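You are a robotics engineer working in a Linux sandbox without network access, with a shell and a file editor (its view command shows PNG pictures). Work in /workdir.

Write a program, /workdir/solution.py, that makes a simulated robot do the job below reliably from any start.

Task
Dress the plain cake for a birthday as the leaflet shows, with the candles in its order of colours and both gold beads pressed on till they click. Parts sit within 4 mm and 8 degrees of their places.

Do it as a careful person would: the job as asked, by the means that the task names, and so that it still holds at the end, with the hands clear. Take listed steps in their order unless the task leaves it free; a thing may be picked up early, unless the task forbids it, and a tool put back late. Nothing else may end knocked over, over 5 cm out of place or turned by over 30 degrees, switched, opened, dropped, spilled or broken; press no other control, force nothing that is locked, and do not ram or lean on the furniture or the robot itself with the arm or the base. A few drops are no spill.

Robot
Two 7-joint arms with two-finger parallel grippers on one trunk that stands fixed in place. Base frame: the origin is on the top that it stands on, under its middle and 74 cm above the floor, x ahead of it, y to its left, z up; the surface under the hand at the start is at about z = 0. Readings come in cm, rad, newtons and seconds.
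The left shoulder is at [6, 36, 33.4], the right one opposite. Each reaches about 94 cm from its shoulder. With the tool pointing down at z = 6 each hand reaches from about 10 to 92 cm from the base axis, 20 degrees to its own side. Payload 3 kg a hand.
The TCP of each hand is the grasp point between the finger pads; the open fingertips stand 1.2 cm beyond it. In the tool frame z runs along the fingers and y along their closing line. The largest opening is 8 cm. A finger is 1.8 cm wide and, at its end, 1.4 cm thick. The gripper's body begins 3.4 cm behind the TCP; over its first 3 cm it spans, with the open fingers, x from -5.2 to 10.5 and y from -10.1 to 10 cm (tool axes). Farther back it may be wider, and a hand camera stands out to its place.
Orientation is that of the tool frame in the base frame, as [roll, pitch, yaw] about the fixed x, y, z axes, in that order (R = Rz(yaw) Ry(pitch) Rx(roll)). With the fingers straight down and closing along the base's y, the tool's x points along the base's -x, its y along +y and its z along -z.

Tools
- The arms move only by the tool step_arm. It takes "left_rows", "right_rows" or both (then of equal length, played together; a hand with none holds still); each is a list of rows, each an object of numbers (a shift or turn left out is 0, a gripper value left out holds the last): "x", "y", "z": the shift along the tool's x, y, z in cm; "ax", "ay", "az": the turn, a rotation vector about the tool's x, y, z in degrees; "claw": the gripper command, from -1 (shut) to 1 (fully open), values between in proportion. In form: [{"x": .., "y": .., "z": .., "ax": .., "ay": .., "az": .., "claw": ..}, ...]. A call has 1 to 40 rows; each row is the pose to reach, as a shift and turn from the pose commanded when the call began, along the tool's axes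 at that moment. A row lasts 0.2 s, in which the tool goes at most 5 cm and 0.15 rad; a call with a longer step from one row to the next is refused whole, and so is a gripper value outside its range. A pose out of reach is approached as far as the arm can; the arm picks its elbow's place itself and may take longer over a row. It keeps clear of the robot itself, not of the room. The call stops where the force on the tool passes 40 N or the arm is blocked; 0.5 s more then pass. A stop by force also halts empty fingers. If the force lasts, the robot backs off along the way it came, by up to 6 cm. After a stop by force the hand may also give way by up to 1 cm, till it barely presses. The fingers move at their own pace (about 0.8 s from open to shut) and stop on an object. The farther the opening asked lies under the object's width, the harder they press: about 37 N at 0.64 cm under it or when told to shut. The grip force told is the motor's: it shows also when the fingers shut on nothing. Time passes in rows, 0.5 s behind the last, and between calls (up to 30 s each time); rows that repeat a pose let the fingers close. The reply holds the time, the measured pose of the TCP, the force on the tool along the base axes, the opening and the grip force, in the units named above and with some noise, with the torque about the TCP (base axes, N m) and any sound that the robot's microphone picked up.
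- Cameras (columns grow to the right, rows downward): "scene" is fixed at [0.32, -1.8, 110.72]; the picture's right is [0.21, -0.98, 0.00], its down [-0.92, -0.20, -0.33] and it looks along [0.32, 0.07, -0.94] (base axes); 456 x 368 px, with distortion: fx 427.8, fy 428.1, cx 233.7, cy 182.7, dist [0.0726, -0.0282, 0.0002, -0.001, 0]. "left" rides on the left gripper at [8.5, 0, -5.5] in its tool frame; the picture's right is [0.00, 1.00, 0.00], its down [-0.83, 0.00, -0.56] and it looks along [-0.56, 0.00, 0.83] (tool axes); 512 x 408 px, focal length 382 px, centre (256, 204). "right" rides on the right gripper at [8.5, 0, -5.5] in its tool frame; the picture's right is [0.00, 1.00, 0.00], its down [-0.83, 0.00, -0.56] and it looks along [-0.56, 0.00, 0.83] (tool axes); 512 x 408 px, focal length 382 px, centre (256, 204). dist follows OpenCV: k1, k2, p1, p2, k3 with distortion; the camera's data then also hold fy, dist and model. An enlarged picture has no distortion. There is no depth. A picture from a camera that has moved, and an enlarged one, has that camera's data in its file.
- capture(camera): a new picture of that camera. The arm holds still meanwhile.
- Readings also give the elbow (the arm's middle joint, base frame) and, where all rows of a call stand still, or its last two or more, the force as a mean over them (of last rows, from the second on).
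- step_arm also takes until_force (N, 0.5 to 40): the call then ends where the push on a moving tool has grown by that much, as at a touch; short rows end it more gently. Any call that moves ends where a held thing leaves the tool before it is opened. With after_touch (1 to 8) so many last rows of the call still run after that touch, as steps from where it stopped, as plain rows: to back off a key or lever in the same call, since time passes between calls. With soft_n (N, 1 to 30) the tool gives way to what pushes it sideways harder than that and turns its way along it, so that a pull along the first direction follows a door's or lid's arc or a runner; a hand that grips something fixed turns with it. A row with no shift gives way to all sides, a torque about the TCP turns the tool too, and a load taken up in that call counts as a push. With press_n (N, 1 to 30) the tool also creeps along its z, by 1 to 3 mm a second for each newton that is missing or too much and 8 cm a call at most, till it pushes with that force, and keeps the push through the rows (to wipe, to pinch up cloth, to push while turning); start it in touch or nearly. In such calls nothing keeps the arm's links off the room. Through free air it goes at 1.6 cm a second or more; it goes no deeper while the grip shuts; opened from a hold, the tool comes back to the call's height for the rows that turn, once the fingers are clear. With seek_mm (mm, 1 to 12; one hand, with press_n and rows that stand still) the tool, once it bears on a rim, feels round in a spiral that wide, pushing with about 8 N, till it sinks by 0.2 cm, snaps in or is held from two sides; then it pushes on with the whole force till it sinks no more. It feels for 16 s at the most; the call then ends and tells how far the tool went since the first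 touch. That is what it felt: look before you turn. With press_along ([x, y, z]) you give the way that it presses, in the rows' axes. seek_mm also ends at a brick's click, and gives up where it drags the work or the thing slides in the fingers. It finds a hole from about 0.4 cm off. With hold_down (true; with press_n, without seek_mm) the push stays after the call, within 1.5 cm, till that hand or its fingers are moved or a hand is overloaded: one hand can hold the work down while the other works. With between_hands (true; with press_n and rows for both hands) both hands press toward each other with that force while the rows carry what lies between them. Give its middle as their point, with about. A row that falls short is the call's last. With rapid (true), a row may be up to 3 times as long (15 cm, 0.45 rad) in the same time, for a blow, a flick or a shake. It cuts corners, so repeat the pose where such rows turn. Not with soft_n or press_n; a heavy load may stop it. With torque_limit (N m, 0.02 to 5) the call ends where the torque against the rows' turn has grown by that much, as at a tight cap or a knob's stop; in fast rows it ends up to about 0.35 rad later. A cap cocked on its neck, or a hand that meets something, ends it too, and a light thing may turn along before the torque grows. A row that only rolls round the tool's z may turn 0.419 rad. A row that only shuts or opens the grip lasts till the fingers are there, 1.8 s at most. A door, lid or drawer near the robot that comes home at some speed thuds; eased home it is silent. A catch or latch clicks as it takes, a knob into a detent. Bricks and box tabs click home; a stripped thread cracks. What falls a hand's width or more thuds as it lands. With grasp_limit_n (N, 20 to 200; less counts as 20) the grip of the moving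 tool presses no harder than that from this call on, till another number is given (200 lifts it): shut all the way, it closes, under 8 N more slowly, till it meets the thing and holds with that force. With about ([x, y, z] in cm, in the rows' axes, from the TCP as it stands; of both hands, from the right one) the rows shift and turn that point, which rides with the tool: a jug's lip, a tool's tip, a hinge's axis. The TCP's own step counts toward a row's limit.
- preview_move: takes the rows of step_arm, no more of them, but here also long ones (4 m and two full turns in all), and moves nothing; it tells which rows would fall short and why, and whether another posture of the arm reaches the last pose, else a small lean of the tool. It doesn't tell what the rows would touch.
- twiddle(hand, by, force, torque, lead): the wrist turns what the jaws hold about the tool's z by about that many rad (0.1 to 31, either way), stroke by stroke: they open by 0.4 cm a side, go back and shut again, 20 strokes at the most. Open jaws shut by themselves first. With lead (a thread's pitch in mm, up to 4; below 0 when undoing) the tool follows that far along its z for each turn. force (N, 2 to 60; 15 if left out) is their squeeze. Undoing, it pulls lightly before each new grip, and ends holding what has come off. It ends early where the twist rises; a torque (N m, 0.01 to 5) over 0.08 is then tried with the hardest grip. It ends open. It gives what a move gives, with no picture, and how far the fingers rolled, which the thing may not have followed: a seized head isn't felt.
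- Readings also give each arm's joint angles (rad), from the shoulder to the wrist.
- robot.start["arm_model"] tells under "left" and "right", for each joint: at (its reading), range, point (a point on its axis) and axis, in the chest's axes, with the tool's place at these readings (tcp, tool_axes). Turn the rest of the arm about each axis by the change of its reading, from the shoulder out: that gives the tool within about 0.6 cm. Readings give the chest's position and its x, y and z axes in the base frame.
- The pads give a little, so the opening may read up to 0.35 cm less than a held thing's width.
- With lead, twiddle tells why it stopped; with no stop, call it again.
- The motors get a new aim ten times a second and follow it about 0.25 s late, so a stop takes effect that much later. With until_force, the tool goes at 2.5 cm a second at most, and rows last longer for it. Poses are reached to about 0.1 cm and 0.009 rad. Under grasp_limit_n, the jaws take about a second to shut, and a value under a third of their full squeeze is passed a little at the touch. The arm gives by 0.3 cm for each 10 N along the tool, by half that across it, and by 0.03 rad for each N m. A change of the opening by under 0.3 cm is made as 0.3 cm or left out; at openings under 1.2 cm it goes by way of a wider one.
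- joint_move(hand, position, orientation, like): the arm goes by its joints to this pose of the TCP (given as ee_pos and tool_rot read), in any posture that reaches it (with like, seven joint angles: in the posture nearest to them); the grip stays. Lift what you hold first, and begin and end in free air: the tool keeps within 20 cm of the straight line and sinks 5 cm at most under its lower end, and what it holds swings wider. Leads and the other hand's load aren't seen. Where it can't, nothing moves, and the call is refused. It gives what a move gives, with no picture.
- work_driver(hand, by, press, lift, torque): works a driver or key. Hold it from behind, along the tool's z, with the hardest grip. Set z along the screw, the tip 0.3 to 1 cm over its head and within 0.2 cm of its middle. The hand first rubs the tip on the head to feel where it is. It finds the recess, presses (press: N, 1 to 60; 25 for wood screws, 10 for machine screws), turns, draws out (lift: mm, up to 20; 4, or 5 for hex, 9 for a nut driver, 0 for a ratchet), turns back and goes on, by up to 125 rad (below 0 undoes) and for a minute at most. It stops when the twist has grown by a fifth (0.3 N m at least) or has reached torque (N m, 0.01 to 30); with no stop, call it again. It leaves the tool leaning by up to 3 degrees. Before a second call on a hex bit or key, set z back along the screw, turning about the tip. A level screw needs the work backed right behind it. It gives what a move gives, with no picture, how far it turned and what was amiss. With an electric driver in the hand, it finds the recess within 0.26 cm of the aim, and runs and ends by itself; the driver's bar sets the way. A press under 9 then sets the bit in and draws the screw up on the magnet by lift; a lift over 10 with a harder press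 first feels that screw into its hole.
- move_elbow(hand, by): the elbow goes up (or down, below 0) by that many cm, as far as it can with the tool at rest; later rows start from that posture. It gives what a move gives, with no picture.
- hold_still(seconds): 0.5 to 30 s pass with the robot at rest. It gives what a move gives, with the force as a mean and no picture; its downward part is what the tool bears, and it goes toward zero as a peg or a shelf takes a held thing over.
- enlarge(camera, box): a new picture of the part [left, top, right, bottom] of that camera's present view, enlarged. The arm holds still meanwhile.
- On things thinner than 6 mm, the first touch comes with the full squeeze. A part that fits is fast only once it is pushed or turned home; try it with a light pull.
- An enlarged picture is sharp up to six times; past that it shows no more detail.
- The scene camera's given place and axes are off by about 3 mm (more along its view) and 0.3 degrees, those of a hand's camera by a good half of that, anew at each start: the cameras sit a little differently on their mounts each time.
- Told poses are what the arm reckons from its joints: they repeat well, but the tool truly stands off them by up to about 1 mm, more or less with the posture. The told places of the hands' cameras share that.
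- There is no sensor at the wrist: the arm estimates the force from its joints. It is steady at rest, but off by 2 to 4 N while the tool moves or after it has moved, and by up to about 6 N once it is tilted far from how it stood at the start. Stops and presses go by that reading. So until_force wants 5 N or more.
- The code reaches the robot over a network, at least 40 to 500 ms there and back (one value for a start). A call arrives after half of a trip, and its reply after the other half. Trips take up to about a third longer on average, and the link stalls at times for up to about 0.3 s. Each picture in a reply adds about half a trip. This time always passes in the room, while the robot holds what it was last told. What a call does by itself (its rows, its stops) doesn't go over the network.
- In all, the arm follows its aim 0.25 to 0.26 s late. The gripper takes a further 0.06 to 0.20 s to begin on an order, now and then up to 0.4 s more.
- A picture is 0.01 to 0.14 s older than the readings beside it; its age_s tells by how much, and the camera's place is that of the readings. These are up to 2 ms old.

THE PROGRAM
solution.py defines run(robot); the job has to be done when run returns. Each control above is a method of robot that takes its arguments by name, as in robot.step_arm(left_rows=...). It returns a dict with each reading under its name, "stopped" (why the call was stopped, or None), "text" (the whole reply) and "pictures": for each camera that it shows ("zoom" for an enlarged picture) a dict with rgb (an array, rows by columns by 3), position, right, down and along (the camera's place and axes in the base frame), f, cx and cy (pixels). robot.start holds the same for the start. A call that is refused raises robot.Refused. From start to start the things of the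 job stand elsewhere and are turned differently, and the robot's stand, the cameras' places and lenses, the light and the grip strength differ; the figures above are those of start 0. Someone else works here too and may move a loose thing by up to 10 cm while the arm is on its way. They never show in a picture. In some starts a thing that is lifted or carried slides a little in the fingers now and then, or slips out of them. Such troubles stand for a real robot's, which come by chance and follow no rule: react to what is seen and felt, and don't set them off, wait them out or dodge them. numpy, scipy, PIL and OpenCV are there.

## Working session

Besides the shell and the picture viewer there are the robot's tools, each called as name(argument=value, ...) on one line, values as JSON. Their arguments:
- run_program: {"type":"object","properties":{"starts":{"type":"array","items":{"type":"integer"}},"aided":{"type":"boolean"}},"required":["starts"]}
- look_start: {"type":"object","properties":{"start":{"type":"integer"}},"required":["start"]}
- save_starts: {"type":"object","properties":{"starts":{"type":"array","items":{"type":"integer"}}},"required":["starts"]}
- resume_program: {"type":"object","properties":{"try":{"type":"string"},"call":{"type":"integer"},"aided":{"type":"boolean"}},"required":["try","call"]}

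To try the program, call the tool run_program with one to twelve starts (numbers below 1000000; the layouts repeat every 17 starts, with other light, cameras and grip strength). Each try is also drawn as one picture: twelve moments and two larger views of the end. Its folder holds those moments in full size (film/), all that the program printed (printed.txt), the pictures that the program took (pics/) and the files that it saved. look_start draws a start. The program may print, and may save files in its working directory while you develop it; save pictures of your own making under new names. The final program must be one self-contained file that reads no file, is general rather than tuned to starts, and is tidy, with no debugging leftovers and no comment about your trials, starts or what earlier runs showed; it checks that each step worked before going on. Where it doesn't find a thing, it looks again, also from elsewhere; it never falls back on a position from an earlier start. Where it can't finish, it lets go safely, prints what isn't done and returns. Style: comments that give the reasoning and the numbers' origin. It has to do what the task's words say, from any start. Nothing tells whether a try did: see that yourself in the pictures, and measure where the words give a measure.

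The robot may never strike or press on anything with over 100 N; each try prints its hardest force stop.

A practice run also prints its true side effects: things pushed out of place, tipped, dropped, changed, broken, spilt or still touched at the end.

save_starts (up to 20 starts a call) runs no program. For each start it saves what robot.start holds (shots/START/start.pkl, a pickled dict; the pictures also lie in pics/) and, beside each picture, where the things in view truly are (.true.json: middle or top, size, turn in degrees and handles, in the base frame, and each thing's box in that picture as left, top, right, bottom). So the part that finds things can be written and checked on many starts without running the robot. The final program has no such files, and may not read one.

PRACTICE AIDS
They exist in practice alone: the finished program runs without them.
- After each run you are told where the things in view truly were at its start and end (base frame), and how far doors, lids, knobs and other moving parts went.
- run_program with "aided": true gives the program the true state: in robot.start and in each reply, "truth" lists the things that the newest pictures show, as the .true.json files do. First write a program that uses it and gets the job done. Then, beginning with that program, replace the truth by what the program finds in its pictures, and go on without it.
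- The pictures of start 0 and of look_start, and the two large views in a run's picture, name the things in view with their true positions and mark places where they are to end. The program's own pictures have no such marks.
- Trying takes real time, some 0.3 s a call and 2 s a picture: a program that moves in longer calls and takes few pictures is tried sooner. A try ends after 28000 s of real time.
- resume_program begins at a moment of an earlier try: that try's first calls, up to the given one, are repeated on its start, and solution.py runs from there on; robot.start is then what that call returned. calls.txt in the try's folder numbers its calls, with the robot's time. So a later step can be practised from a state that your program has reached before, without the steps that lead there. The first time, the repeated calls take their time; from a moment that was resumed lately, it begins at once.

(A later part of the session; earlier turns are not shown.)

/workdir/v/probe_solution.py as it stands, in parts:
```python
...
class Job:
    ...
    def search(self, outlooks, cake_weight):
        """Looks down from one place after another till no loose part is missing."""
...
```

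```bash
cd /workdir; cat > v/s1.py <<'E'
"""last see_load before each push, by kind"""
import sys,glob,re,numpy as np,collections
np.set_printoptions(precision=2,suppress=True,linewidth=200)
K=collections.defaultdict(list)
for f in sorted(sum((glob.glob(f'/workdir/runs/{p}/log.txt') for p in sys.argv[1:]),[])):
    last=None
    for l in open(f):
        if 'fill =====' in l: name=l.split('===== ')[1].strip(); kind=next(k for k in('bead','pole','banner','holder','candle') if k in name)
        if m:=re.search(r'see_load -> (\w+) s([\d.]+) d\[(.*?)\] a([\d.]+) err \[(.*?)\]',l): last=(float(m[2]),np.array(m[3].split(),float),float(m[4]),np.array(m[5].split(),float),int(l.split()[0]))
        if m:=re.search(r'(push_home|press_bead) -> \((np\.)?(True|False)',l):
            if last: K[kind].append((np.hypot(*last[3][:2]),f.split('/')[-2],m[3],last))
for k,v in K.items():
    e=np.array([x[0] for x in v]); print(k,len(v),'failed',sum(x[2]=='False' for x in v),'xy err pct',np.percentile(e,[50,75,90,100]))
    for x in sorted(v,key=lambda x:-x[0]-9*(x[2]=='False'))[:5]: print('   %.2f'%x[0],x[1],x[3][4],x[2],'s',x[3][0],'d',x[3][1],'a',x[3][2],'err',x[3][3])
E
python3 v/s1.py '036*'; ls runs/036_start10 runs/037_start13 | head -30; ls shots/100
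```

```text
pole 18 failed 1 xy err pct [0.21 0.26 0.3  0.4 ]
   0.38 036_start10 113 False s 0.67 d [-0.26 -0.01  0.01] a 1.9 err [-0.27  0.27 -0.07]
   0.40 036_start10 128 True s 0.59 d [-0.25 -0.01  0.01] a 1.5 err [-0.34 -0.22 -0.54]
   0.26 036_start10 86 True s 0.76 d [-0.07 -0.   -0.03] a 0.1 err [-0.26 -0.05 -0.01]
   0.26 036_start11 120 True s 0.68 d [-0.11  0.   -0.02] a 0.5 err [-0.24  0.11 -0.21]
   0.26 036_start16 112 True s 0.7 d [-0.06  0.   -0.04] a 0.1 err [-0.25  0.08 -0.  ]
banner 9 failed 0 xy err pct [0.08 0.12 0.16 0.18]
   0.18 036_start9 150 True s 0.92 d [ 0.07 -0.01  0.32] a 1.6 err [-0.02  0.18  0.08]
   0.15 036_start10 211 True s 0.85 d [-0.06  0.   -0.11] a 2.0 err [-0.14  0.06  0.11]
   0.12 036_start2 153 True s 0.78 d [-0.01  0.02 -0.07] a 1.6 err [ 0.04 -0.11  0.09]
   0.09 036_start7 167 True s 0.76 d [-0.01  0.   -0.07] a 0.8 err [ 0.05 -0.08  0.17]
   0.08 036_start14 528 True s 0.9 d [-0.05 -0.01 -0.13] a 1.0 err [0.04 0.07 0.09]
bead 17 failed 0 xy err pct [0.07 0.09 0.1  0.1 ]
   0.10 036_start16 224 True s 0.68 d [0.02 0.01 0.04] a 0.5 err [ 0.01 -0.1   0.1 ]
   0.10 036_start4 223 True s 0.69 d [0.05 0.01 0.05] a 0.1 err [ 0.04 -0.09  0.04]
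   0.09 036_start15 263 True s 0.68 d [0.02 0.01 0.02] a 0.3 err [-0.05 -0.08  0.09]
   0.09 036_start7 205 True s 0.61 d [ 0.    0.01 -0.04] a 0.3 err [ 0.05 -0.08  0.07]
   0.09 036_start11 311 True s 0.68 d [-0.04  0.01 -0.04] a 0.7 err [-0.05 -0.07 -0.04]
holder 45 failed 0 xy err pct [0.08 0.13 0.15 0.17]
   0.17 036_start2 292 True s 0.7 d [-0.02  0.   -0.01] a 0.6 err [ 0.13 -0.11 -0.02]
   0.16 036_start11 432 True s 0.55 d [-0.03  0.01  0.06] a 1.1 err [0.06 0.15 0.24]
   0.16 036_start10 392 True s 0.76 d [ 0.    0.   -0.01] a 0.3 err [-0.16  0.   -0.09]
   0.16 036_start10 561 True s 0.62 d [-0.06  0.03  0.03] a 2.7 err [-0.1  -0.12 -0.02]
   0.16 036_start9 464 True s 0.6 d [-0.04  0.01 -0.04] a 0.1 err [-0.12 -0.1  -0.07]
candle 45 failed 0 xy err pct [0.07 0.11 0.14 0.25]
   0.25 036_start2 643 True s 0.8 d [ 0.03  0.01 -0.06] a 0.9 err [ 0.25  0.04 -0.07]
   0.23 036_start11 622 True s 0.79 d [-0.2 -0.   1.5] a 0.9 err [ 0.16 -0.16 -0.24]
   0.21 036_start11 680 True s 0.84 d [-0.06  0.   -0.01] a 0.8 err [-0.06  0.2   0.02]
   0.17 036_start15 653 True s 0.78 d [-0.02  0.01 -0.07] a 0.6 err [ 0.13  0.11 -0.04]
   0.15 036_start15 681 True s 0.79 d [-0.02  0.01 -0.06] a 0.6 err [ 0.14  0.04 -0.1 ]
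runs/036_start10:
calls.txt
film.png
log.txt
printed.txt
rec.pkl
solution.py

runs/037_start13:
calls.txt
film
film.png
log.txt
pics
printed.txt
probe.pkl
rec.pkl
solution.py
pics
start.pkl
```

```bash
cd /workdir; wc -l src/*; cat build.py; ls runs | tail -5
```

```text
    93 src/p1_base.py
   342 src/p2_fit.py
   241 src/p3_body.py
   275 src/p4_parts.py
   187 src/p5_arm.py
   304 src/p6_scene.py
   439 src/p7_plan.py
   582 src/p8_job.py
  2463 total
import sys,glob
s=''.join(open(f).read() for f in sorted(glob.glob('/workdir/src/p*.py')))
if 'dev' in sys.argv: s+='\n\n'+open('/workdir/dev/hooks.py').read()
for a in sys.argv[1:]:
    if a.endswith('.py'): s+='\n\n'+open(a).read()
compile(s,'solution.py','exec')
open('/workdir/solution.py','w').write(s); print(s.count('\n'),'lines')
036_start2
036_start4
036_start7
036_start9
037_start13
```

```bash
cd /workdir; cat src/p7_plan.py
```

```text
# ---------------------------------------------------------------- planning

# Where an idle hand waits: high on its own side, clear of the boards and of the other arm.
PARKED = {side: pose((30, 1.45 * at[1], 40), tool_rotation(0.3 * np.sign(at[1]), -20 * DEG))
          for side, at in SHOULDER.items()}
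CHANCE = np.random.default_rng(0)
AIR = 2.5       # the room that a hand needs where a move by the joints begins or ends


def cheapest(costs, count=None):
    """The indices of the finite costs, the lowest first."""
    return zip(*np.unravel_index(np.argsort(costs, None)[:np.isfinite(costs).sum()][:count], costs.shape))


def best_posture(side, tool, world, room):
    """The cheapest posture for a tool pose in which the arm keeps that much room, or None."""
    q, cost = postures(side, tool, 150)
    q = q[np.argsort(cost)[:np.isfinite(cost).sum()]][::2]
    q = q[world.allows(side, q)]
    if len(q):
        rooms = world.ball_room(forward(side, q)[1], room + 2)
        for wanted in (room + 2, room + 1, room):
            if rooms.max() >= wanted - 0.01:
                return q[np.argmax(rooms >= wanted - 0.01)]
    return None


def followed(side, tools, joints):
    """The posture in which an arm ends that goes through these nearby tool poses, or None if it has to jump."""
    for tool in tools[np.linspace(0, len(tools) - 1, 4).astype(int)[1:]]:
        before, joints = joints, posture_near(side, tool, joints)
        if joints is None or np.abs(joints - before).max() > 0.3:
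            return None
    return joints


def body_at(side, joints, opening):
    tool, balls = forward(side, joints)
    return hand_world(tool, opening) + World(balls=balls)


@functools.cache
def parked_joints(side):
    return best_posture(side, PARKED[side], FIXTURES, 1)


@functools.cache
def parked_body(side):
    return body_at(side, parked_joints(side), 8)


class Router:
    """Finds joint angles to pass through on the way to a goal, by growing a tree of free moves from each end."""

    def __init__(self, arm, goal, world):
        self.arm, self.world, self.ends = arm, world, np.array([arm.joints, goal])
        self.bar_radii = np.minimum(0.7 * world.off_barred(arm.side, self.ends).min(0), 0.6)
        self.end_places, self.end_rooms = self.rooms(self.ends)

    def rooms(self, joints):
        tools, balls = forward(self.arm.side, joints)
        balls = np.concatenate([balls, moved_balls(tools, self.arm.load_balls())], 1)
        room = np.minimum(self.world.hand_room(tools, self.arm.opening, 4).min(0), self.world.ball_room(balls, 4))
        barred = (self.world.off_barred(self.arm.side, joints) < self.bar_radii).any(1)
        return tools[:, :3, 3], np.where(barred, -1, room)

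    def reached(self, a, b, wanted):
        """The posture farthest along from a to b that one joint move gets to with the wanted room, or None."""
        steps = along_line(a, b, 0.05)
        places, room = self.rooms(steps)
        # Near both ends of the whole way it is enough to keep most of the room that is there.
        least = (np.minimum(0.6 * self.end_rooms, self.end_rooms - 0.1)
                 + 0.15 * norm(places[:, None] - self.end_places, axis=2)).min(1)
        count = np.argmin(np.append(room >= np.minimum(least, wanted), False))
        while count > 5 or count == len(steps):
            # joint_move takes no way that strays 20 cm from the straight line or sinks 5 cm under its lower end.
            way = places[:count]
            if (norm(way - np.linspace(way[0], way[-1], count), axis=1).max() < 17
                    and way[:, 2].min() > way[[0, -1], 2].min() - 4):
                return steps[count - 1]
            count = count * 2 // 3
        return None

    def aims(self, count):
        """Postures to grow toward: the other end, both ends raised, the parked one, then any near the straight way."""
        side = self.arm.side
        yield self.ends[1]
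        for height in (12, 24):
            for end in self.ends[::-1]:
                raised = posture_near(side, shifted(forward(side, end)[0], EZ * height), end)
                yield parked_joints(side) if raised is None or np.abs(raised - end).max() > 1 else raised
        yield from [parked_joints(side)] * 2
        share = np.clip(CHANCE.uniform(-0.3, 1.3, (4 * count, 1)), 0, 1)
        q = self.ends[0] + share * np.diff(self.ends, axis=0) + CHANCE.normal(0, 0.5, (4 * count, 7))
        q = np.clip(q, LOWEST + 0.15, HIGHEST - 0.15)
        yield from q[self.rooms(q)[1] > 3.9][:count]

    def stops(self):
        for wanted, count in ((3.5, 40), (2, 150)):
            trees = [[[end]] for end in self.ends]      # each entry is a way from that end

            def grown(tree, toward):
                way = min(tree, key=lambda way: norm(way[-1] - toward))
                joints = self.reached(way[-1], toward, wanted)
                if joints is not None:
                    tree.append(way + [joints])
                return joints

            for i, toward in enumerate(self.aims(count)):
                new = grown(trees[i % 2], toward)
                if new is not None and np.array_equal(grown(trees[1 - i % 2], new), new):
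                    return self.shortened(trees[0][-1] + trees[1][-1][-2::-1], wanted)
        raise Trouble(f'the {self.arm.side} arm has no free way')

    def shortened(self, way, wanted):
        if len(way) == 1:
            return []
        i = next((i for i in range(len(way) - 1, 1, -1)
                  if np.array_equal(self.reached(way[0], way[i], wanted), way[i])), 1)
        return [way[i]] + self.shortened(way[i:], wanted)


def viewpoint(arms, world, target, distance, slants, facing=None):
    """The arm and its joint angles for a clear look at a target from about that far and slant (degrees off upright).

    facing is the azimuth, seen from the target, that the camera should best be at.
    """
    yaw, slant, far = (a.ravel() for a in np.meshgrid(np.arange(0, 360, 15) * DEG, np.array(slants) * DEG,
                                                      distance + np.array([0, 6, 14])))
    tools = pose(rotation=tool_rotation(yaw, slant - CAMERA_LEAN))
    tools = shifted(tools, target - apply(tools @ MOUNT, EZ * far[:, None, None])[:, 0])
    common = 0.1 * (far - distance) + 2 * np.abs(slant - slants[0] * DEG)
    common += np.where(world.hand_room(tools, 8, 4).min(0) > 3, 0, np.inf)
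    if facing is not None:
        common += 1 + np.cos(yaw - facing)
    costs = np.array([common + posture_costs(arm.side, tools) + 0.2 * angle_between(tools[:, :3, 1], arm.tool[:3, 1])
                      + 0.02 * norm(target - SHOULDER[arm.side]) for arm in arms])
    for a, i in cheapest(costs):
        both = world + parked_body(OTHER[arms[a].side])
        # An overview is worth having even if something stands in its middle.
        clear = distance > 40 or both.in_sight(apply(tools[i], MOUNT[:3, 3]), target, 4)
        if clear and both.hand_room(tools[i][None], 8, 4).min() > 3:
            joints = best_posture(arms[a].side, tools[i], both, 2)
            if joints is not None:
                return arms[a], joints
    raise Trouble('no place to look from')


def aim(tool, kind, T, held):
    """The tool pose nearest to this one in which a part, held so, is at pose T but for its spin."""
    M = T[:3, :3].T @ tool[:3, :3] @ held[:3, :3]
    spin = np.arctan2(M[1, 0] - M[0, 1], M[0, 0] + M[1, 1])
    return T @ pose(rotation=turn_z(spin if kind.round else np.pi * round(spin / np.pi))) @ inverse(held)


class Stance(NamedTuple):
    """Where a hand takes or leaves a part. It comes from a posture in free air, and straight down the last bit."""
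    tool: np.ndarray
    rise: float             # the height of that last bit
    away: np.ndarray        # the shift from its top to free air
    joints: np.ndarray


class Stances:
    """The tool poses for a part: a row for each grip (or each pose of the part) and a column for each spin.

    Costs are worked out for all at once from the hand's room and the arm's posture. The whole arm and the way up
    are checked only for a pose that is about to be chosen.
    """

    def __init__(self, world, kind, T, grips, rise, shunned=(), rows=True):
        self.world, self.kind, self.rise = world, kind, rise
        spins = kind.spins[:1] if np.all(grips.rough) else kind.spins
        self.tools = (T[..., None, :, :] @ spins @ inverse(grips.held)[..., None, :, :]).reshape(-1, len(spins), 4, 4)
        self.held = np.broadcast_to(grips.held, (len(self.tools), 4, 4))
        self.openings, self.widths = (np.broadcast_to(a, len(self.tools)) for a in (grips.opening, grips.width))
        room = np.zeros((2, *self.tools.shape[:2]))
        free = np.broadcast_to(np.reshape(rows, (-1, 1)), room.shape[1:])
        room[:, free] = world.hand_room(self.tools[free], self.openings[np.nonzero(free)[0]], 2)
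        free = room.min(0) > 0.12
        self.costs = {side: np.full(free.shape, np.inf) for side in SHOULDER}
        for side, costs in self.costs.items() if free.any() else ():
            costs[free] = (0.12 / room[0, free] + 0.4 / room[1, free] + posture_costs(side, self.tools[free])
                           + 0.02 * norm(self.tools[free][:, :3, 3] - SHOULDER[side], axis=1))
        # What has gone wrong before is tried again only for want of anything else.
        for side, tool in shunned:
            near = norm(self.tools[..., :3, 3] - tool[:3, 3], axis=-1) < 1.5
            for costs in self.costs.values():
                costs += near & (np.abs(self.tools[..., :3, 1] @ tool[:3, 1]) > 0.92)
            self.costs[side] += near & (norm(self.tools[..., :3, :3] - tool[:3, :3], axis=-2) < 0.4).all(-1)

    def best(self, side, row=None):
        """The cheapest stance that stands the full check, in one row or in all; or None."""
        costs = self.costs[side] if row is None else self.costs[side][row:row + 1]
        for _ in range(40):
            i, spin = np.unravel_index(np.argmin(costs), costs.shape)
            if np.isinf(costs[i, spin]):
                break
            stance = self.checked(side, i + (row or 0), spin)
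            if stance:
                return stance
            # Poses turned much the same way are likely to fail as well, so others are tried before them.
            tools = self.tools if row is None else self.tools[row:row + 1]
            costs += 0.3 * (norm(tools[..., :3, :3] - tools[i, spin, :3, :3], axis=(-2, -1)) < 0.3)
            costs[i, spin] = np.inf
        costs[:] = np.inf
        return None

    def checked(self, side, row, spin):
        tool, opening = self.tools[row, spin], self.openings[row]
        world = self.world + parked_body(OTHER[side])
        shutting = np.linspace(opening, self.widths[row], 5)
        if self.world.hand_room(np.array([tool] * len(shutting)), shutting, 1).min() < 0.03:
            return None
        low = best_posture(side, tool, world, 0.5)
        if low is None:
            return None
        skin = apply(tool @ self.held[row], self.kind.skin)
        heights = np.concatenate([np.arange(0, 5, 0.5), np.arange(5, 20)])
        outward = unit((tool[:3, 3] - min(SHOULDER.values(), key=lambda at: norm(at - tool[:3, 3]))) * (1, 1, 0))
        # Close to a shoulder there is no room overhead and the arm cannot fold any further, so it rises outward.
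        # By the wall or the leaflet it has to rise inward.
        for more, slope in ((0, 0), (0, 1), (1, 1), (1, 2.5), (0, -0.6), (4, 0.3)):
            rise = self.rise + more
            beyond = np.maximum(heights - rise, 0)
            away = np.outer(beyond, EZ + slope * outward)
            tools = pose(away + np.outer(heights - beyond, EZ)) @ tool
            balls = moved_balls(tools @ self.held[row], self.kind.balls)
            room, load_room = world.hand_room(tools, opening, 3).min(0), world.ball_room(balls, 3)
            own_room = room_to_hand(apply(inverse(tools), skin), opening).min(1)
            top = np.argmax((np.min([room, load_room, own_room], 0) > AIR) & (heights >= max(5, rise)))
            if not top or min(room[:top].min(), own_room[:top].min()) < 0.1:
                continue
            if slope and load_room[:top][beyond[:top] > 0].min(initial=1) < 0.3:
                continue
            joints = followed(side, tools[:top + 1], low)
            if joints is not None and world.allows(side, joints) and world.ball_room(forward(side, joints)[1], 3) > 1:
                return Stance(tool, rise, away[top], joints)
        return None


def sight_costs(kind, held, spare=1):
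    """How ill the hand's camera would see a part, held so, meet its place; inf if that is out of the picture.

    A grip is chosen with something to spare, since the part will not sit in it quite as planned.
    """
    costs = np.zeros(len(held))
    feet = np.array([(0, 0, 0)] if kind.round else [(-6, 0, 0), (6, 0, 0)])
    for below in (0.3, 4):
        seen = apply(inverse(MOUNT) @ held, feet - EZ * below)
        costs[(np.abs(seen[..., :2]) > (1.02 - 0.05 * spare) * HALF_VIEW * seen[..., 2:]).any((1, 2))] = np.inf
    # Holes are best seen from some 40 degrees off upright; a pole's top shows from any side.
    slant = angle_between(apply(inverse(held), MOUNT[:3, 3]) - feet.mean(0), EZ)
    if kind is not BEAD:
        costs[np.abs(slant - 45 * DEG) > (36 - 8 * spare) * DEG] = np.inf
    return costs + 0.8 * np.abs(slant - 38 * DEG) + 0.5 * angle_between(held[:, :3, 2], -EZ)


def elbow_room(world, places):
    """How far places are from all that stands higher than a board, up to the 12 cm that a hand can use."""
    points = places * (1, 1, 0) + EZ * 2
    rooms = [prism.distance(points) for prism in world.prisms if prism.high[2] > 1]
    rooms += [norm(points - ball[:3], axis=1) - ball[3] for ball in world.balls]
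    return np.min(rooms, 0, initial=12)


def for_leaving(grips):
    """To let go, the fingers need to open only a little."""
    return grips._replace(opening=np.where(grips.rough, grips.opening, grips.width + 0.7))


class Meeting(NamedTuple):
    """A hand-over: both arms' postures, with the taker BACK cm short of the part, and its grip."""
    giver: np.ndarray
    taker: np.ndarray
    grip: Grip


BACK = 7


class Planner:
    """Finds how a part gets to its goal: straight from hand to place, by way of the other hand, or laid down anew."""
    # What the last two ways cost on top of a grip; a plain placing costs about 3.
    DETOURS = (7, 12)

    def __init__(self, scene, part, goal, shunned):
        self.scene, self.part, self.kind, self.goal, self.shunned = scene, part, part.kind, goal, shunned
        self.world = scene.world(without=part)

    def at_goal(self, grips, rows=True):
        return Stances(self.world, self.kind, shifted(self.goal, EZ * self.kind.slide), for_leaving(grips),
                       self.kind.entry - self.kind.slide + 2, self.shunned, rows)

    def picking(self):
        """The arm, grip and stance to pick the part up with, such that it can go on from there."""
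        grips, T = self.kind.grips, self.scene.grounded(self.part)
        picks = Stances(self.world, self.kind, self.kind.squared(T), grips, 3.5 if self.part.racked else 1.5,
                        self.shunned)
        sight = sight_costs(self.kind, grips.held)
        usable = np.isfinite(sight + np.minimum(*picks.costs.values()).min(1))
        places = self.at_goal(grips, usable)
        sides, ways = list(SHOULDER), (self.placing, self.handing_over, self.laying_down)
        onward = np.array([[places.costs[side].min(1) + sight, *np.outer(self.DETOURS, np.ones(len(sight)))]
                           for side in sides])
        while True:
            picking = np.array([picks.costs[side].min(1) + grips.cost for side in sides])
            totals = picking[:, None] + onward
            s, way, g = np.unravel_index(np.argmin(totals), totals.shape)
            if np.isinf(totals[s, way, g]):
                return None
            stance = picks.best(sides[s], g)
            if stance and picks.costs[sides[s]][g].min() + grips.cost[g] <= picking[s, g]:
                if ways[way](sides[s], grips.at(g)):
                    return sides[s], grips.at(g), stance
                onward[s, way, g] = np.inf

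    def roomy_grips(self, T):
        """Rough grips that leave the hand room. Few do, so 150 are drawn and each is bettered by small changes."""
        traits = CHANCE.uniform(-1, 1, (30, 150, 7))
        for spread in np.geomspace(0.25, 0.01, 24):
            grips = self.kind.rough_grips(T, traits.reshape(-1, 7))
            tools = T @ inverse(grips.held)
            room = np.min([self.world.hand_room(tools, opening, 0.3) for opening in (grips.opening, grips.width)], (0, 1))
            best = traits[np.argmin((grips.cost - 25 * room - 75 * np.minimum(room, 0.15)).reshape(-1, 150), 0), range(150)]
            traits = np.clip(best + np.append(CHANCE.normal(0, spread, (9, 150, 7)), [0 * best], 0), -1, 1)
        return self.kind.rough_grips(T, best)

    def rough_picking(self):
        """The same for a part that no proper grip can take where it is. It is only carried into the open."""
        T = self.scene.grounded(self.part)
        grips = self.roomy_grips(T)
        picks = Stances(self.world, self.kind, T, grips, 1.5, self.shunned)
        for s, g in cheapest(np.array([picks.costs[side][:, 0] + grips.cost for side in SHOULDER])):
            side, grip = list(SHOULDER)[s], grips.at(g)
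            shut = grip._replace(held=self.kind.centred(grip.held))
            # Off the middle, the part is pushed there by one finger, so its way must be level and free.
            pushed = apply(picks.tools[g, 0] @ np.linspace(grip.held, shut.held, 4), self.kind.skin)
            touching = (self.world.room(pushed + EZ * 0.15, 1) <= 0).mean(1)
            if touching.max() <= touching[0] + 0.01 and (stance := picks.best(side, g)) and self.laying_down(side, shut):
                return side, grip, stance
        return None

    def placing(self, side, grip):
        if grip.rough or np.isinf(sight_costs(self.kind, grip.held[None], spare=0)[0]):
            return None
        return self.at_goal(grip).best(side)

    def takes(self):
        """The grips from above that a taker may use, and their stances at the goal."""
        grips = self.kind.grips
        grips = grips._replace(cost=grips.cost + sight_costs(self.kind, grips.held))
        grips = grips.at(np.isfinite(grips.cost) & (grips.held[:, 2, 2] < -0.85))
        return grips, self.at_goal(grips)

    def handing_over(self, side, grip):
        if len(self.kind.stretches) < 2 or grip.rough:
            return None
        (takes, places), taker = self.takes, OTHER[side]
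        costs = takes.cost + places.costs[taker].min(1)
        rows = np.argsort(costs)[:min(40, np.isfinite(costs).sum())]
        # The giver's hand is thought of as high above the table, so that only the hands are in each other's way.
        giver = pose(EZ * 100)
        tools = giver @ grip.held @ self.kind.spins[::3 if self.kind.round else 1] @ inverse(takes.held[rows])[:, None]
        hand = hand_world(giver, grip.width) + hand_world(giver, grip.opening)
        room = hand.hand_room(tools.reshape(-1, 4, 4), takes.opening[rows].repeat(tools.shape[1]), 2)
        room = room.reshape(2, *tools.shape[:2])
        totals = np.where(room.min(0) > 0.2, costs[rows, None] + 0.2 / (room[0] + 0.01) + 1 / (room[1] + 0.01), np.inf)
        for i, spin in itertools.islice((at for at in cheapest(totals) if places.best(taker, rows[at[0]])), 30):
            tool, take = tools[i, spin], takes.at(rows[i])
            # The taker comes along its own z and the giver leaves along its own.
            steps = pose(np.outer((0.7, 1.5, 3, 5, BACK), EZ))
            passing = np.concatenate([tool @ inverse(steps), steps @ tool])
            if (hand.hand_room(passing, take.opening, 1).min() > 0.2
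                    and hand.in_sight(apply(tool, MOUNT[:3, 3]), tool[:3, 3], 2)):
                joints = self.meeting(side, inverse(giver) @ tool)
                if joints:
                    return Meeting(*joints, take)
        return None

    def meeting(self, side, between):
        """Postures, in the free space over the table's middle, in which the two hands stand so to each other."""
        turns = Rotation.random(150, random_state=0).as_matrix()
        gives = np.concatenate([pose(place, turns) for place in ((36, 0, 42), (44, 0, 50))])
        takes, back = gives @ between, pose(np.linspace(0 * EZ, -EZ * BACK, 4))
        # Each hand should come from its own side, so that the arms don't cross.
        crossing = np.sign(SHOULDER[side][1]) * (gives[:, 1, 2] - takes[:, 1, 2])
        costs = posture_costs(side, gives) + posture_costs(OTHER[side], takes) + 2 * crossing
        for i, in cheapest(costs, 15):
            giver = best_posture(side, gives[i], self.world, 4)
            if giver is None or self.world.hand_room(np.array([gives[i], takes[i]]), 8, 5).min() < 4:
                continue
            taker = best_posture(OTHER[side], takes[i], self.world + body_at(side, giver, 4), 2.5)
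            if taker is None or World(balls=forward(side, giver)[1]).hand_room(takes[i][None], 4, 2).min() < 1:
                continue
            backed = {s: followed(s, tool @ back, q)
                      for s, tool, q in ((side, gives[i], giver), (OTHER[side], takes[i], taker))}
            if all(q is not None and self.world.allows(s, q) and self.world.ball_room(forward(s, q)[1], 4) > 3
                   for s, q in backed.items()):
                return giver, backed[OTHER[side]]
        return None

    def open_places(self):
        """Level places on the table or a board with the most room round them, well apart."""
        # They keep off the table's ends, and off the shoulders, where the arms are cramped.
        grid = np.array([(x, y, 0) for x in range(19, 52, 3) for y in range(-45, 46, 3)], float)
        grid = grid[np.hypot(grid[:, 0] - 6, np.abs(grid[:, 1]) - 36) > 21]
        grid[:, 2] = np.where(self.world.room_to_prisms(grid + EZ * 0.4, 1) > 0, 0, 0.8)
        round_it = np.array([direction(a, np.pi / 2) for a in np.arange(12) * np.pi / 6]) * (self.kind.shape.reach + 1)
        level = np.abs(self.world.room_to_prisms(grid[:, None] + round_it + EZ * 0.3, 1) - 0.3).max(1) < 0.1
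        room = level * elbow_room(self.world, grid)
        places = []
        while len(places) < 5 and room.max() > self.kind.shape.reach + 2:
            places.append(grid[np.argmax(room)])
            room[norm(grid - places[-1], axis=1) < 12] = 0
        return places

    def laying_down(self, side, grip, anyhow=False):
        """A stance to lay the part down at an open place, in a handier rest than it had or out of a tight spot."""
        tilt = angle_between(self.part.origin[:3, 2], EZ) / DEG
        rank = np.argmin(np.abs(np.array(self.kind.rests) - tilt))
        # If it has to go down anyhow, it is let go as near to lying as the grip allows, so that it tips only a little.
        tilts = self.kind.rests + [65, 45, 25, 0] if anyhow else self.kind.rests[:rank + self.part.crowded]
        rests = [self.kind.resting(np.zeros(3), 0, tilt * DEG) for tilt in tilts]
        # Out of a rough grip it is put down just as it lay.
        as_it_lay = self.kind.standing_on(np.zeros(3), self.part.origin[:3, :3])
        for rest in [as_it_lay] if grip.rough else rests + [as_it_lay] * anyhow:
            turned = pose(EZ * 0.1, turn_z(np.arange(12) * np.pi / 6)) @ rest
            alone = Stances(World(), self.kind, shifted(turned[::4], EX * 40), grip, 1.5)
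            for place in self.open_places if np.isfinite(np.minimum(*alone.costs.values())).any() else ():
                poses = shifted(turned, place)
                stance = Stances(self.world, self.kind, poses, for_leaving(grip), 1.5, self.shunned).best(side)
                if stance:
                    return stance
        return None
```

```bash
cd /workdir; cat src/p8_job.py | head -330
```

```text
# ---------------------------------------------------------------- the job

class Place:
    """Where one part belongs: in a hole of the cake, or on the parts that fill other places."""

    def __init__(self, name, kind, colour=None, hole=None, on=(), after=()):
        self.name, self.kind, self.colour, self.hole, self.on = name, kind, colour or kind.colours[0], hole, on
        self.needs, self.part = [*on, *after], None

    def marks(self, scene):
        """The things whose poses fix this place."""
        return [place.part for place in self.on] or [scene.cake]

    def mouths(self, scene):
        """The points at which the part first meets what takes it."""
        if self.on:
            return np.array([apply(part.estimate.T, EZ * part.kind.shape.solids[0].high[2])
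                             for part in self.marks(scene)])
        return apply(scene.cake.estimate.T, [(*self.hole, CAKE_TOP)])

    def goal(self, scene):
        mouths = self.mouths(scene)
        along = mouths[-1] - mouths[0] if len(mouths) > 1 else scene.cake.estimate.T[:3, 0]
        return pose(mouths.mean(0) - EZ * self.kind.entry, turn_z(np.arctan2(along[1], along[0])))

    def holds(self, scene, part):
        """Whether a part sits here. In its hole it slides home by itself; out of it, it leans or is over 1 cm high."""
        near = norm(part.estimate.centre - apply(self.goal(scene), self.kind.shape.centre)) < 0.6
        return near and (part.clicked if self.kind is BEAD else angle_between(part.estimate.T[:3, 2], EZ) < 8 * DEG)

    def is_bare(self, scene, view):
        """Whether the pink ring shows that a holder would cover. By its edges alone it passes for the holder's cup."""
        if self.kind is not HOLDER:
            return False
        ring = apply(scene.cake.estimate.T, circle_edges((*self.hole, CAKE_TOP), 0.68, 0.1, 1, 0)[:, :3])
        seen = [nearest_colour(tint_at(view, point[None]), ('white', 'pink', *CANDLE_COLOURS)) for point in ring]
        return seen.count('pink') > len(seen) / 6

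    def expected(self, scene, depth_doubt):
        """Where a part that sits here must be, give or take the fit's play and the arm's error."""
        goal = self.goal(scene)
        return Estimate.about(self.kind.shape, goal, (0.08, 0.08, depth_doubt), np.array([0.5, 0.5, 0.3]) * DEG,
                              pivot=goal[:3, 3] + EZ * self.kind.entry)


class Job:
    # Places on the table to look down on. The first three show its middle and both sides; the rest, its fringes.
    OUTLOOKS = [np.array((x, y, 0.0)) for x, y in ((36, 0), (36, -30), (36, 30), (22, -12), (22, 12), (48, -42),
                                                   (48, 42), (24, -54), (24, 54), (44, 0))]
    ROUNDS = 14     # steps (picks, hand-overs, tries to place) that one part may take

    def __init__(self, robot):
        self.arms = {side: Arm(robot, side) for side in SHOULDER}
        self.scene, self.places = Scene(robot.start['pictures']['scene']['position']), []
        self.shunned = []       # the (side, tool pose) pairs that have been tried for the present place
        self.refuted = []       # the (kind, centre) pairs of finds that a closer look has not borne out
        self.last_seen, self.cake_in_doubt = None, False

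    # ------------------------------------------------------------ getting about

    def travel(self, arm, joints, make_room=True):
        """Takes an arm through free air; the other one first gets out of its way."""
        other = self.arms[OTHER[arm.side]]
        if make_room:
            self.travel(other, parked_joints(other.side), make_room=False)
        if apart(arm.side, arm.joints, joints) < 1:
            return
        for tries_left in range(5, -1, -1):
            try:
                for stop in Router(arm, joints, self.scene.world() + other.body()).stops():
                    arm.swing(stop)
                    self.check_load(arm)
                break
            except Blocked as blocked:
                if arm.is_at(forward(arm.side, joints)[0]):
                    break
                self.scene.barred.append((arm.side, blocked.joints))
                if not tries_left or not self.scene.world().allows(arm.side, joints):
                    raise
        arm.rest()
        self.check_load(arm)

    def check_load(self, arm):
        """If the part has slipped out, it is noted as lying somewhere below the hand."""
        if arm.has_lost():
            part = arm.let_go(arm.grip.opening)
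            self.lose(part, part.estimate.centre)
            raise Trouble(f'the {part.kind.name} slipped out of the hand')

    def lose(self, part, near):
        self.scene.parts = [other for other in self.scene.parts if other is not part]
        self.last_seen = self.scene.surface(near)

    def refute(self, part):
        """A part has been moved, or it never was one. Others are looked for before the same find counts again."""
        self.refuted.append((part.kind, part.estimate.centre))
        self.lose(part, part.estimate.centre)

    def go_look(self, target, distance, slants, facing=None, without=None):
        """Brings a free hand's camera to look at a target, and returns that arm."""
        free = [arm for arm in self.arms.values() if not arm.part]
        arm, joints = viewpoint(free, self.scene.world(without), target, distance, slants, facing)
        self.travel(arm, joints)
        return arm

    # ------------------------------------------------------------ finding things

    def find_leaflet(self):
        """Finds the leaflet, which stands at the back of the table, and returns the candles' colours in its order."""
        for y in (0, 20, -20, 40, -40):
            arm = self.go_look(np.array([42, y, 27.0]), 30, (42, 35), facing=np.pi)
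            view = arm.picture()
            arm.calibrate(view)
            guesses = [Estimate.about(LEAFLET, pose((x, y + dy, 0.8), turn_z((yaw - 90) * DEG) @ turn(EX * LEAFLET_LEAN)),
                                      (1, 2.5, 0.1), (0.005, 0.005, 2 * DEG))
                       for x in range(40, 59, 3) for dy in (-16, -8, 0, 8, 16) for yaw in (-8, -4, 0, 4, 8)]
            self.scene.leaflet = fit = best_fits(guesses, view, 6)[0]
            drawn = apply(fit.T, DRAWN_CANDLES)
            if fit.support > 0.35 and view.shows(view.project(drawn), 20).all():
                view = arm.picture(drawn, 8)
                fit = fit.loosened(0.1).fitted([view])
                stroke = np.outer(np.linspace(-0.5, 0.5, 11), EY)
                readings = []
                # The strokes are 4 mm wide, so a few sideways shifts are tried and the clearest reading is kept.
                for shift in np.linspace(-0.2, 0.2, 9):
                    seen = np.array([tint_at(view, apply(fit.T, at + stroke + EX * shift)) for at in DRAWN_CANDLES])
                    match = (seen - seen.mean(0)) @ unit([TINTS[colour] for colour in CANDLE_COLOURS]).T
                    order = linear_sum_assignment(-match)[1]
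                    readings.append((match[range(5), order].min(), [CANDLE_COLOURS[i] for i in order]))
                clarity, order = max(readings)
                if clarity > 0.1:
                    return order
            self.scene.leaflet = None
        raise Trouble('the leaflet could not be read')

    def look_for_cake(self, arm, view):
        middle = rosette_ring(view)
        return self.scene.fit_cake(arm.picture([middle + EZ * CAKE_TOP], 9), middle)

    def find_cake_again(self):
        for place in [self.scene.cake.estimate.centre] + self.OUTLOOKS[:3]:
            arm = self.go_look(place, 50, (0, 15, 30))
            if self.look_for_cake(arm, arm.picture()):
                return
        raise Trouble('the cake cannot be found')

    def find_board(self, near):
        arm = self.go_look(near, 50, (0, 10, 20))
        for T, half in patches(arm.picture(), 'teal', 0.8, 1):
            if half.min() > 11 and norm(T[:2, 3] - near[:2]) < 20:
                if board := self.scene.fit_board(arm.picture([T[:3, 3]], 16), T):
                    # What stands in a rack shows best from the side.
                    slots, T = apply(self.scene.boards[board], board.slots) + EZ * 5, self.scene.boards[board]
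                    arm = self.go_look(slots.mean(0), 38, (30, 20, 40, 10), np.arctan2(-T[1, 1], -T[0, 1]))
                    return self.scene.take_stock(arm.picture(slots, 7), board)

    def find_tray(self, near):
        arm = self.go_look(near, 45, (0, 10, 20))
        for T, half in patches(arm.picture(), 'blue', TRAY_TOP, 3)[:1]:
            self.scene.fit_tray(arm.picture([T[:3, 3] + EZ * TRAY_TOP], 11), T)

    def survey(self):
        """Finds the cake, the tray and the boards with what stands in their racks."""
        for count, place in enumerate(self.OUTLOOKS):
            if count >= 3 and self.scene.cake and len(self.scene.boards) == len(BOARDS):
                return
            arm = self.go_look(place, 55, (0, 10, 20))
            view = arm.picture()
            arm.calibrate(view)
            if not self.scene.cake:
                self.look_for_cake(arm, view)
            for T, half in patches(view, 'teal', 0.8, 1):
                if half.min() > 5 and all(norm(T[:3, 3] - known[:3, 3]) > 16 for known in self.scene.boards.values()):
                    self.find_board(T[:3, 3])
            for T, half in patches(view, 'blue', TRAY_TOP, 3)[:1] if self.scene.tray is None else ():
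                self.find_tray(T[:3, 3])
        if not self.scene.cake:
            raise Trouble('the cake cannot be found')

    def missing(self):
        """The kind and colour of each part that the job needs and whose whereabouts are not known."""
        wanted = [(place.kind, place.colour) for place in self.places]
        for part in self.scene.parts + [arm.part for arm in self.arms.values() if arm.part]:
            if (part.kind, part.colour) in wanted:
                wanted.remove((part.kind, part.colour))
        return wanted

    def search(self, outlooks, cake_weight):
        """Looks down from one place after another till no loose part is missing."""
        for place, height, slants in outlooks:
            if not self.missing():
                return
            try:
                arm = self.go_look(place, height, slants)
            except Trouble:
                continue
            view = arm.picture()
            for colour in dict.fromkeys(colour for _, colour in self.missing()):
                for spot in itertools.islice(self.scene.spots(view, colour, cake_weight), 8):
                    kinds = dict.fromkeys(kind for kind, wanted in self.missing() if wanted == colour)
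                    if not kinds:
                        break
                    self.examine(arm, spot, kinds, colour)

    def examine(self, arm, spot, kinds, colour):
        view = arm.picture([spot + EZ], 2.5 * max(kind.shape.reach for kind in kinds))
        fit, kind = max(((self.scene.identify(view, kind, spot)[0], kind) for kind in kinds),
                        key=lambda entry: entry[0].evidence)
        # From above, a holder has much the outline of a bead. A banner is too thin to show its colour, but unique.
        inside = apply(fit.T, 0.7 * kind.skin + 0.3 * kind.shape.centre)
        coloured = nearest_colour(tint_at(view, inside), (*kind.colours, 'white', 'wood', 'teal')) == colour
        known = self.scene.is_taken(fit.centre) or any(k is kind and norm(at - fit.centre) < 2 for k, at in self.refuted)
        if fit.support > 0.5 and fit.evidence > 1.5 and (coloured or kind is BANNER) and not known:
            self.scene.parts.append(Part(kind, colour, fit))

    def search_everywhere(self, near=None):
        """The cake is full of gleams and pink, so it is searched only near where a part was lost, or late."""
        if near is not None:
            self.search([(near, 42, (0, 10, 20)), (near, 36, (35, 25))], 0.3)
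        self.search([(place, 55, (0, 10, 20)) for place in self.OUTLOOKS[2::-1] + self.OUTLOOKS[3:5]], 0)
        self.search([(place, 50, (10, 0, 20)) for place in self.OUTLOOKS], 0.3)

    def study(self, part):
        """Makes sure how a loose part lies: from above, then aslant till one reading stands out."""
        kind, centre = part.kind, part.estimate.centre
        distance = 20 + 1.5 * kind.shape.reach
        try:
            arm = self.go_look(centre, distance, (0, 10, 20, 30, 45), without=part)
        except Trouble:
            self.refute(part)
            raise
        view = arm.picture([centre], kind.shape.reach + 2.5)
        rivals, reading = self.scene.identify(view, kind, self.scene.surface(centre), part), 1
        for turned in (0, 2, -2) if rivals[0].support > 0.45 else ():
            T = rivals[0].T
            # A banner is looked at from its flat side, anything else from its foot's.
            side = -T[:3, 2] if kind.round else T[:3, 1] * np.sign(T[:3, 1] @ (view.eye - rivals[0].centre + EX))
            facing = np.arctan2(side[1], side[0]) + turned if turned or np.hypot(*side[:2]) > 0.4 else None
            try:
                arm = self.go_look(rivals[0].centre, distance, (40, 30, 50, 20), facing, part)
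            except Trouble:
                continue
            view = arm.picture([rivals[0].centre], kind.shape.reach + 1.5)
            rivals = best_fits([rival.loosened(0.12, 2 * DEG) for rival in rivals], view, 5, self.scene.screens(part))
            unlike = [rival for rival in rivals if angle_between(rival.T[:3, 2], rivals[0].T[:3, 2]) > 15 * DEG
                      and (kind.round or abs(rival.T[:3, 2] @ rivals[0].T[:3, 2]) < 0.9)]
            # Glare may wash out the banner's words, which alone tell its top from its foot.
            reading = uprightness(view, rivals[0]) if kind is BANNER else 1
            if (rivals[0].support > 0.5 and abs(reading) > 0.28
                    and all(rivals[0].evidence > rival.evidence + 1 for rival in unlike)):
                break
        if rivals[0].support < 0.45 or self.scene.is_taken(rivals[0].centre, part):
            self.refute(part)
            raise Trouble(f'the {kind.name} is no longer where it was')
        part.estimate, part.eye = self.scene.settled(rivals[0], kind), view.eye
        # One that stands is seldom upside down, so that takes a clear reading.
        if reading < -0.25 * abs(part.estimate.T[2, 2]):
            part.estimate.T = part.estimate.T @ pose(2 * kind.shape.centre, turn_y(np.pi))

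    # ------------------------------------------------------------ handling a part

    def pick(self, part, place):
        if not part.racked:
            self.study(part)
        if place.holds(self.scene, part):
            place.part, part.place = part, place
            return
        if part.clicked:
            raise Trouble('it is fast on a pole that is out of place')
        kind = part.kind
        part.origin = part.estimate.T
        part.crowded = elbow_room(self.scene.world(part), part.estimate.centre[None])[0] < 7
        planner = Planner(self.scene, part, place.goal(self.scene), self.shunned)
        # A part that is hemmed in gets a rough grip only at the second time of asking; its neighbours may go first.
        plan = planner.picking() or (part.failures > 1 and not part.racked and planner.rough_picking())
        if not plan:
            raise Trouble(f'there is no way to take the {kind.name}')
        side, grip, stance = plan
        arm = self.arms[side]
        self.shunned.append((side, stance.tool))
        self.travel(arm, stance.joints)
        arm.open_to(grip.opening)
        try:
            for above, stray in ((stance.rise, NUDGED), (0, None)):
                view, screens = arm.picture(apply(part.estimate.T, kind.shape.box), 1), self.scene.screens(part)
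                # From some heights a finger hides a small part; that picture then tells nothing.
                if part.estimate.in_view(view, screens)[3].sum() > 2 and not part.follow(view, screens, stray):
                    if part.racked:
                        self.lose(part, part.estimate.centre)
                    raise Trouble(f'the {kind.name} has moved')
                target = aim(stance.tool, kind, part.estimate.T, grip.held)
                self.keep_to_plan(arm, target, stance, grip.opening, part)
                arm.reach(shifted(target, EZ * above))
            arm.shut_on(part, grip)
            part.racked = False
            self.scene.parts.remove(part)
        except Trouble:
            arm.open_to(grip.opening)
            raise
        finally:
            arm.withdraw(stance)
        self.check_load(arm)

    def keep_to_plan(self, arm, target, stance, opening, part=None):
        """A corrected pose may differ a little from the planned one, as long as the hand still has room."""
        shift = norm(target[:3, 3] - stance.tool[:3, 3])
        twist = Rotation.from_matrix(target[:3, :3].T @ stance.tool[:3, :3]).magnitude()
        tips, rest = self.scene.world(part).hand_room(shifted(target, EZ * 0.15)[None], opening, 1)[:, 0]
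        if shift > 1 or twist > 12 * DEG or tips <= 0 or rest < -0.05:
            raise Trouble(f'the {arm.side} hand needs a new plan')

    def see_load(self, arm, view, screens):
        """Measures how the part sits in the fingers now; it may have slid or turned between the pads."""
        self.check_load(arm)
        fit = best_fits([arm.held.loosened(0.01, 0.1 * DEG).favoured(0).moved(arm.tool)], view, 1, screens)[0]
        slid = best_fits([guess.moved(arm.tool) for guess in arm.slides()], view, 8, screens)[0]
        # Of so many guesses one always suits a little better by chance. A real slide gains a sixth of the edges.
        if slid.evidence > fit.evidence + 0.13 * max(fit.exposed, slid.exposed, 8):
            fit = slid
        if fit.support > 0.35:
            arm.held = fit.moved(inverse(arm.tool))
        return fit.support > 0.35

    def hand_over(self, giver, meeting):
        taker, part, grip = self.arms[OTHER[giver.side]], giver.part, meeting.grip
        self.travel(giver, meeting.giver)
        taker.open_to(grip.opening)
        self.travel(taker, meeting.taker, make_room=False)
        giver.rest()
        self.see_load(giver, giver.picture(), [taker.screen()])
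```

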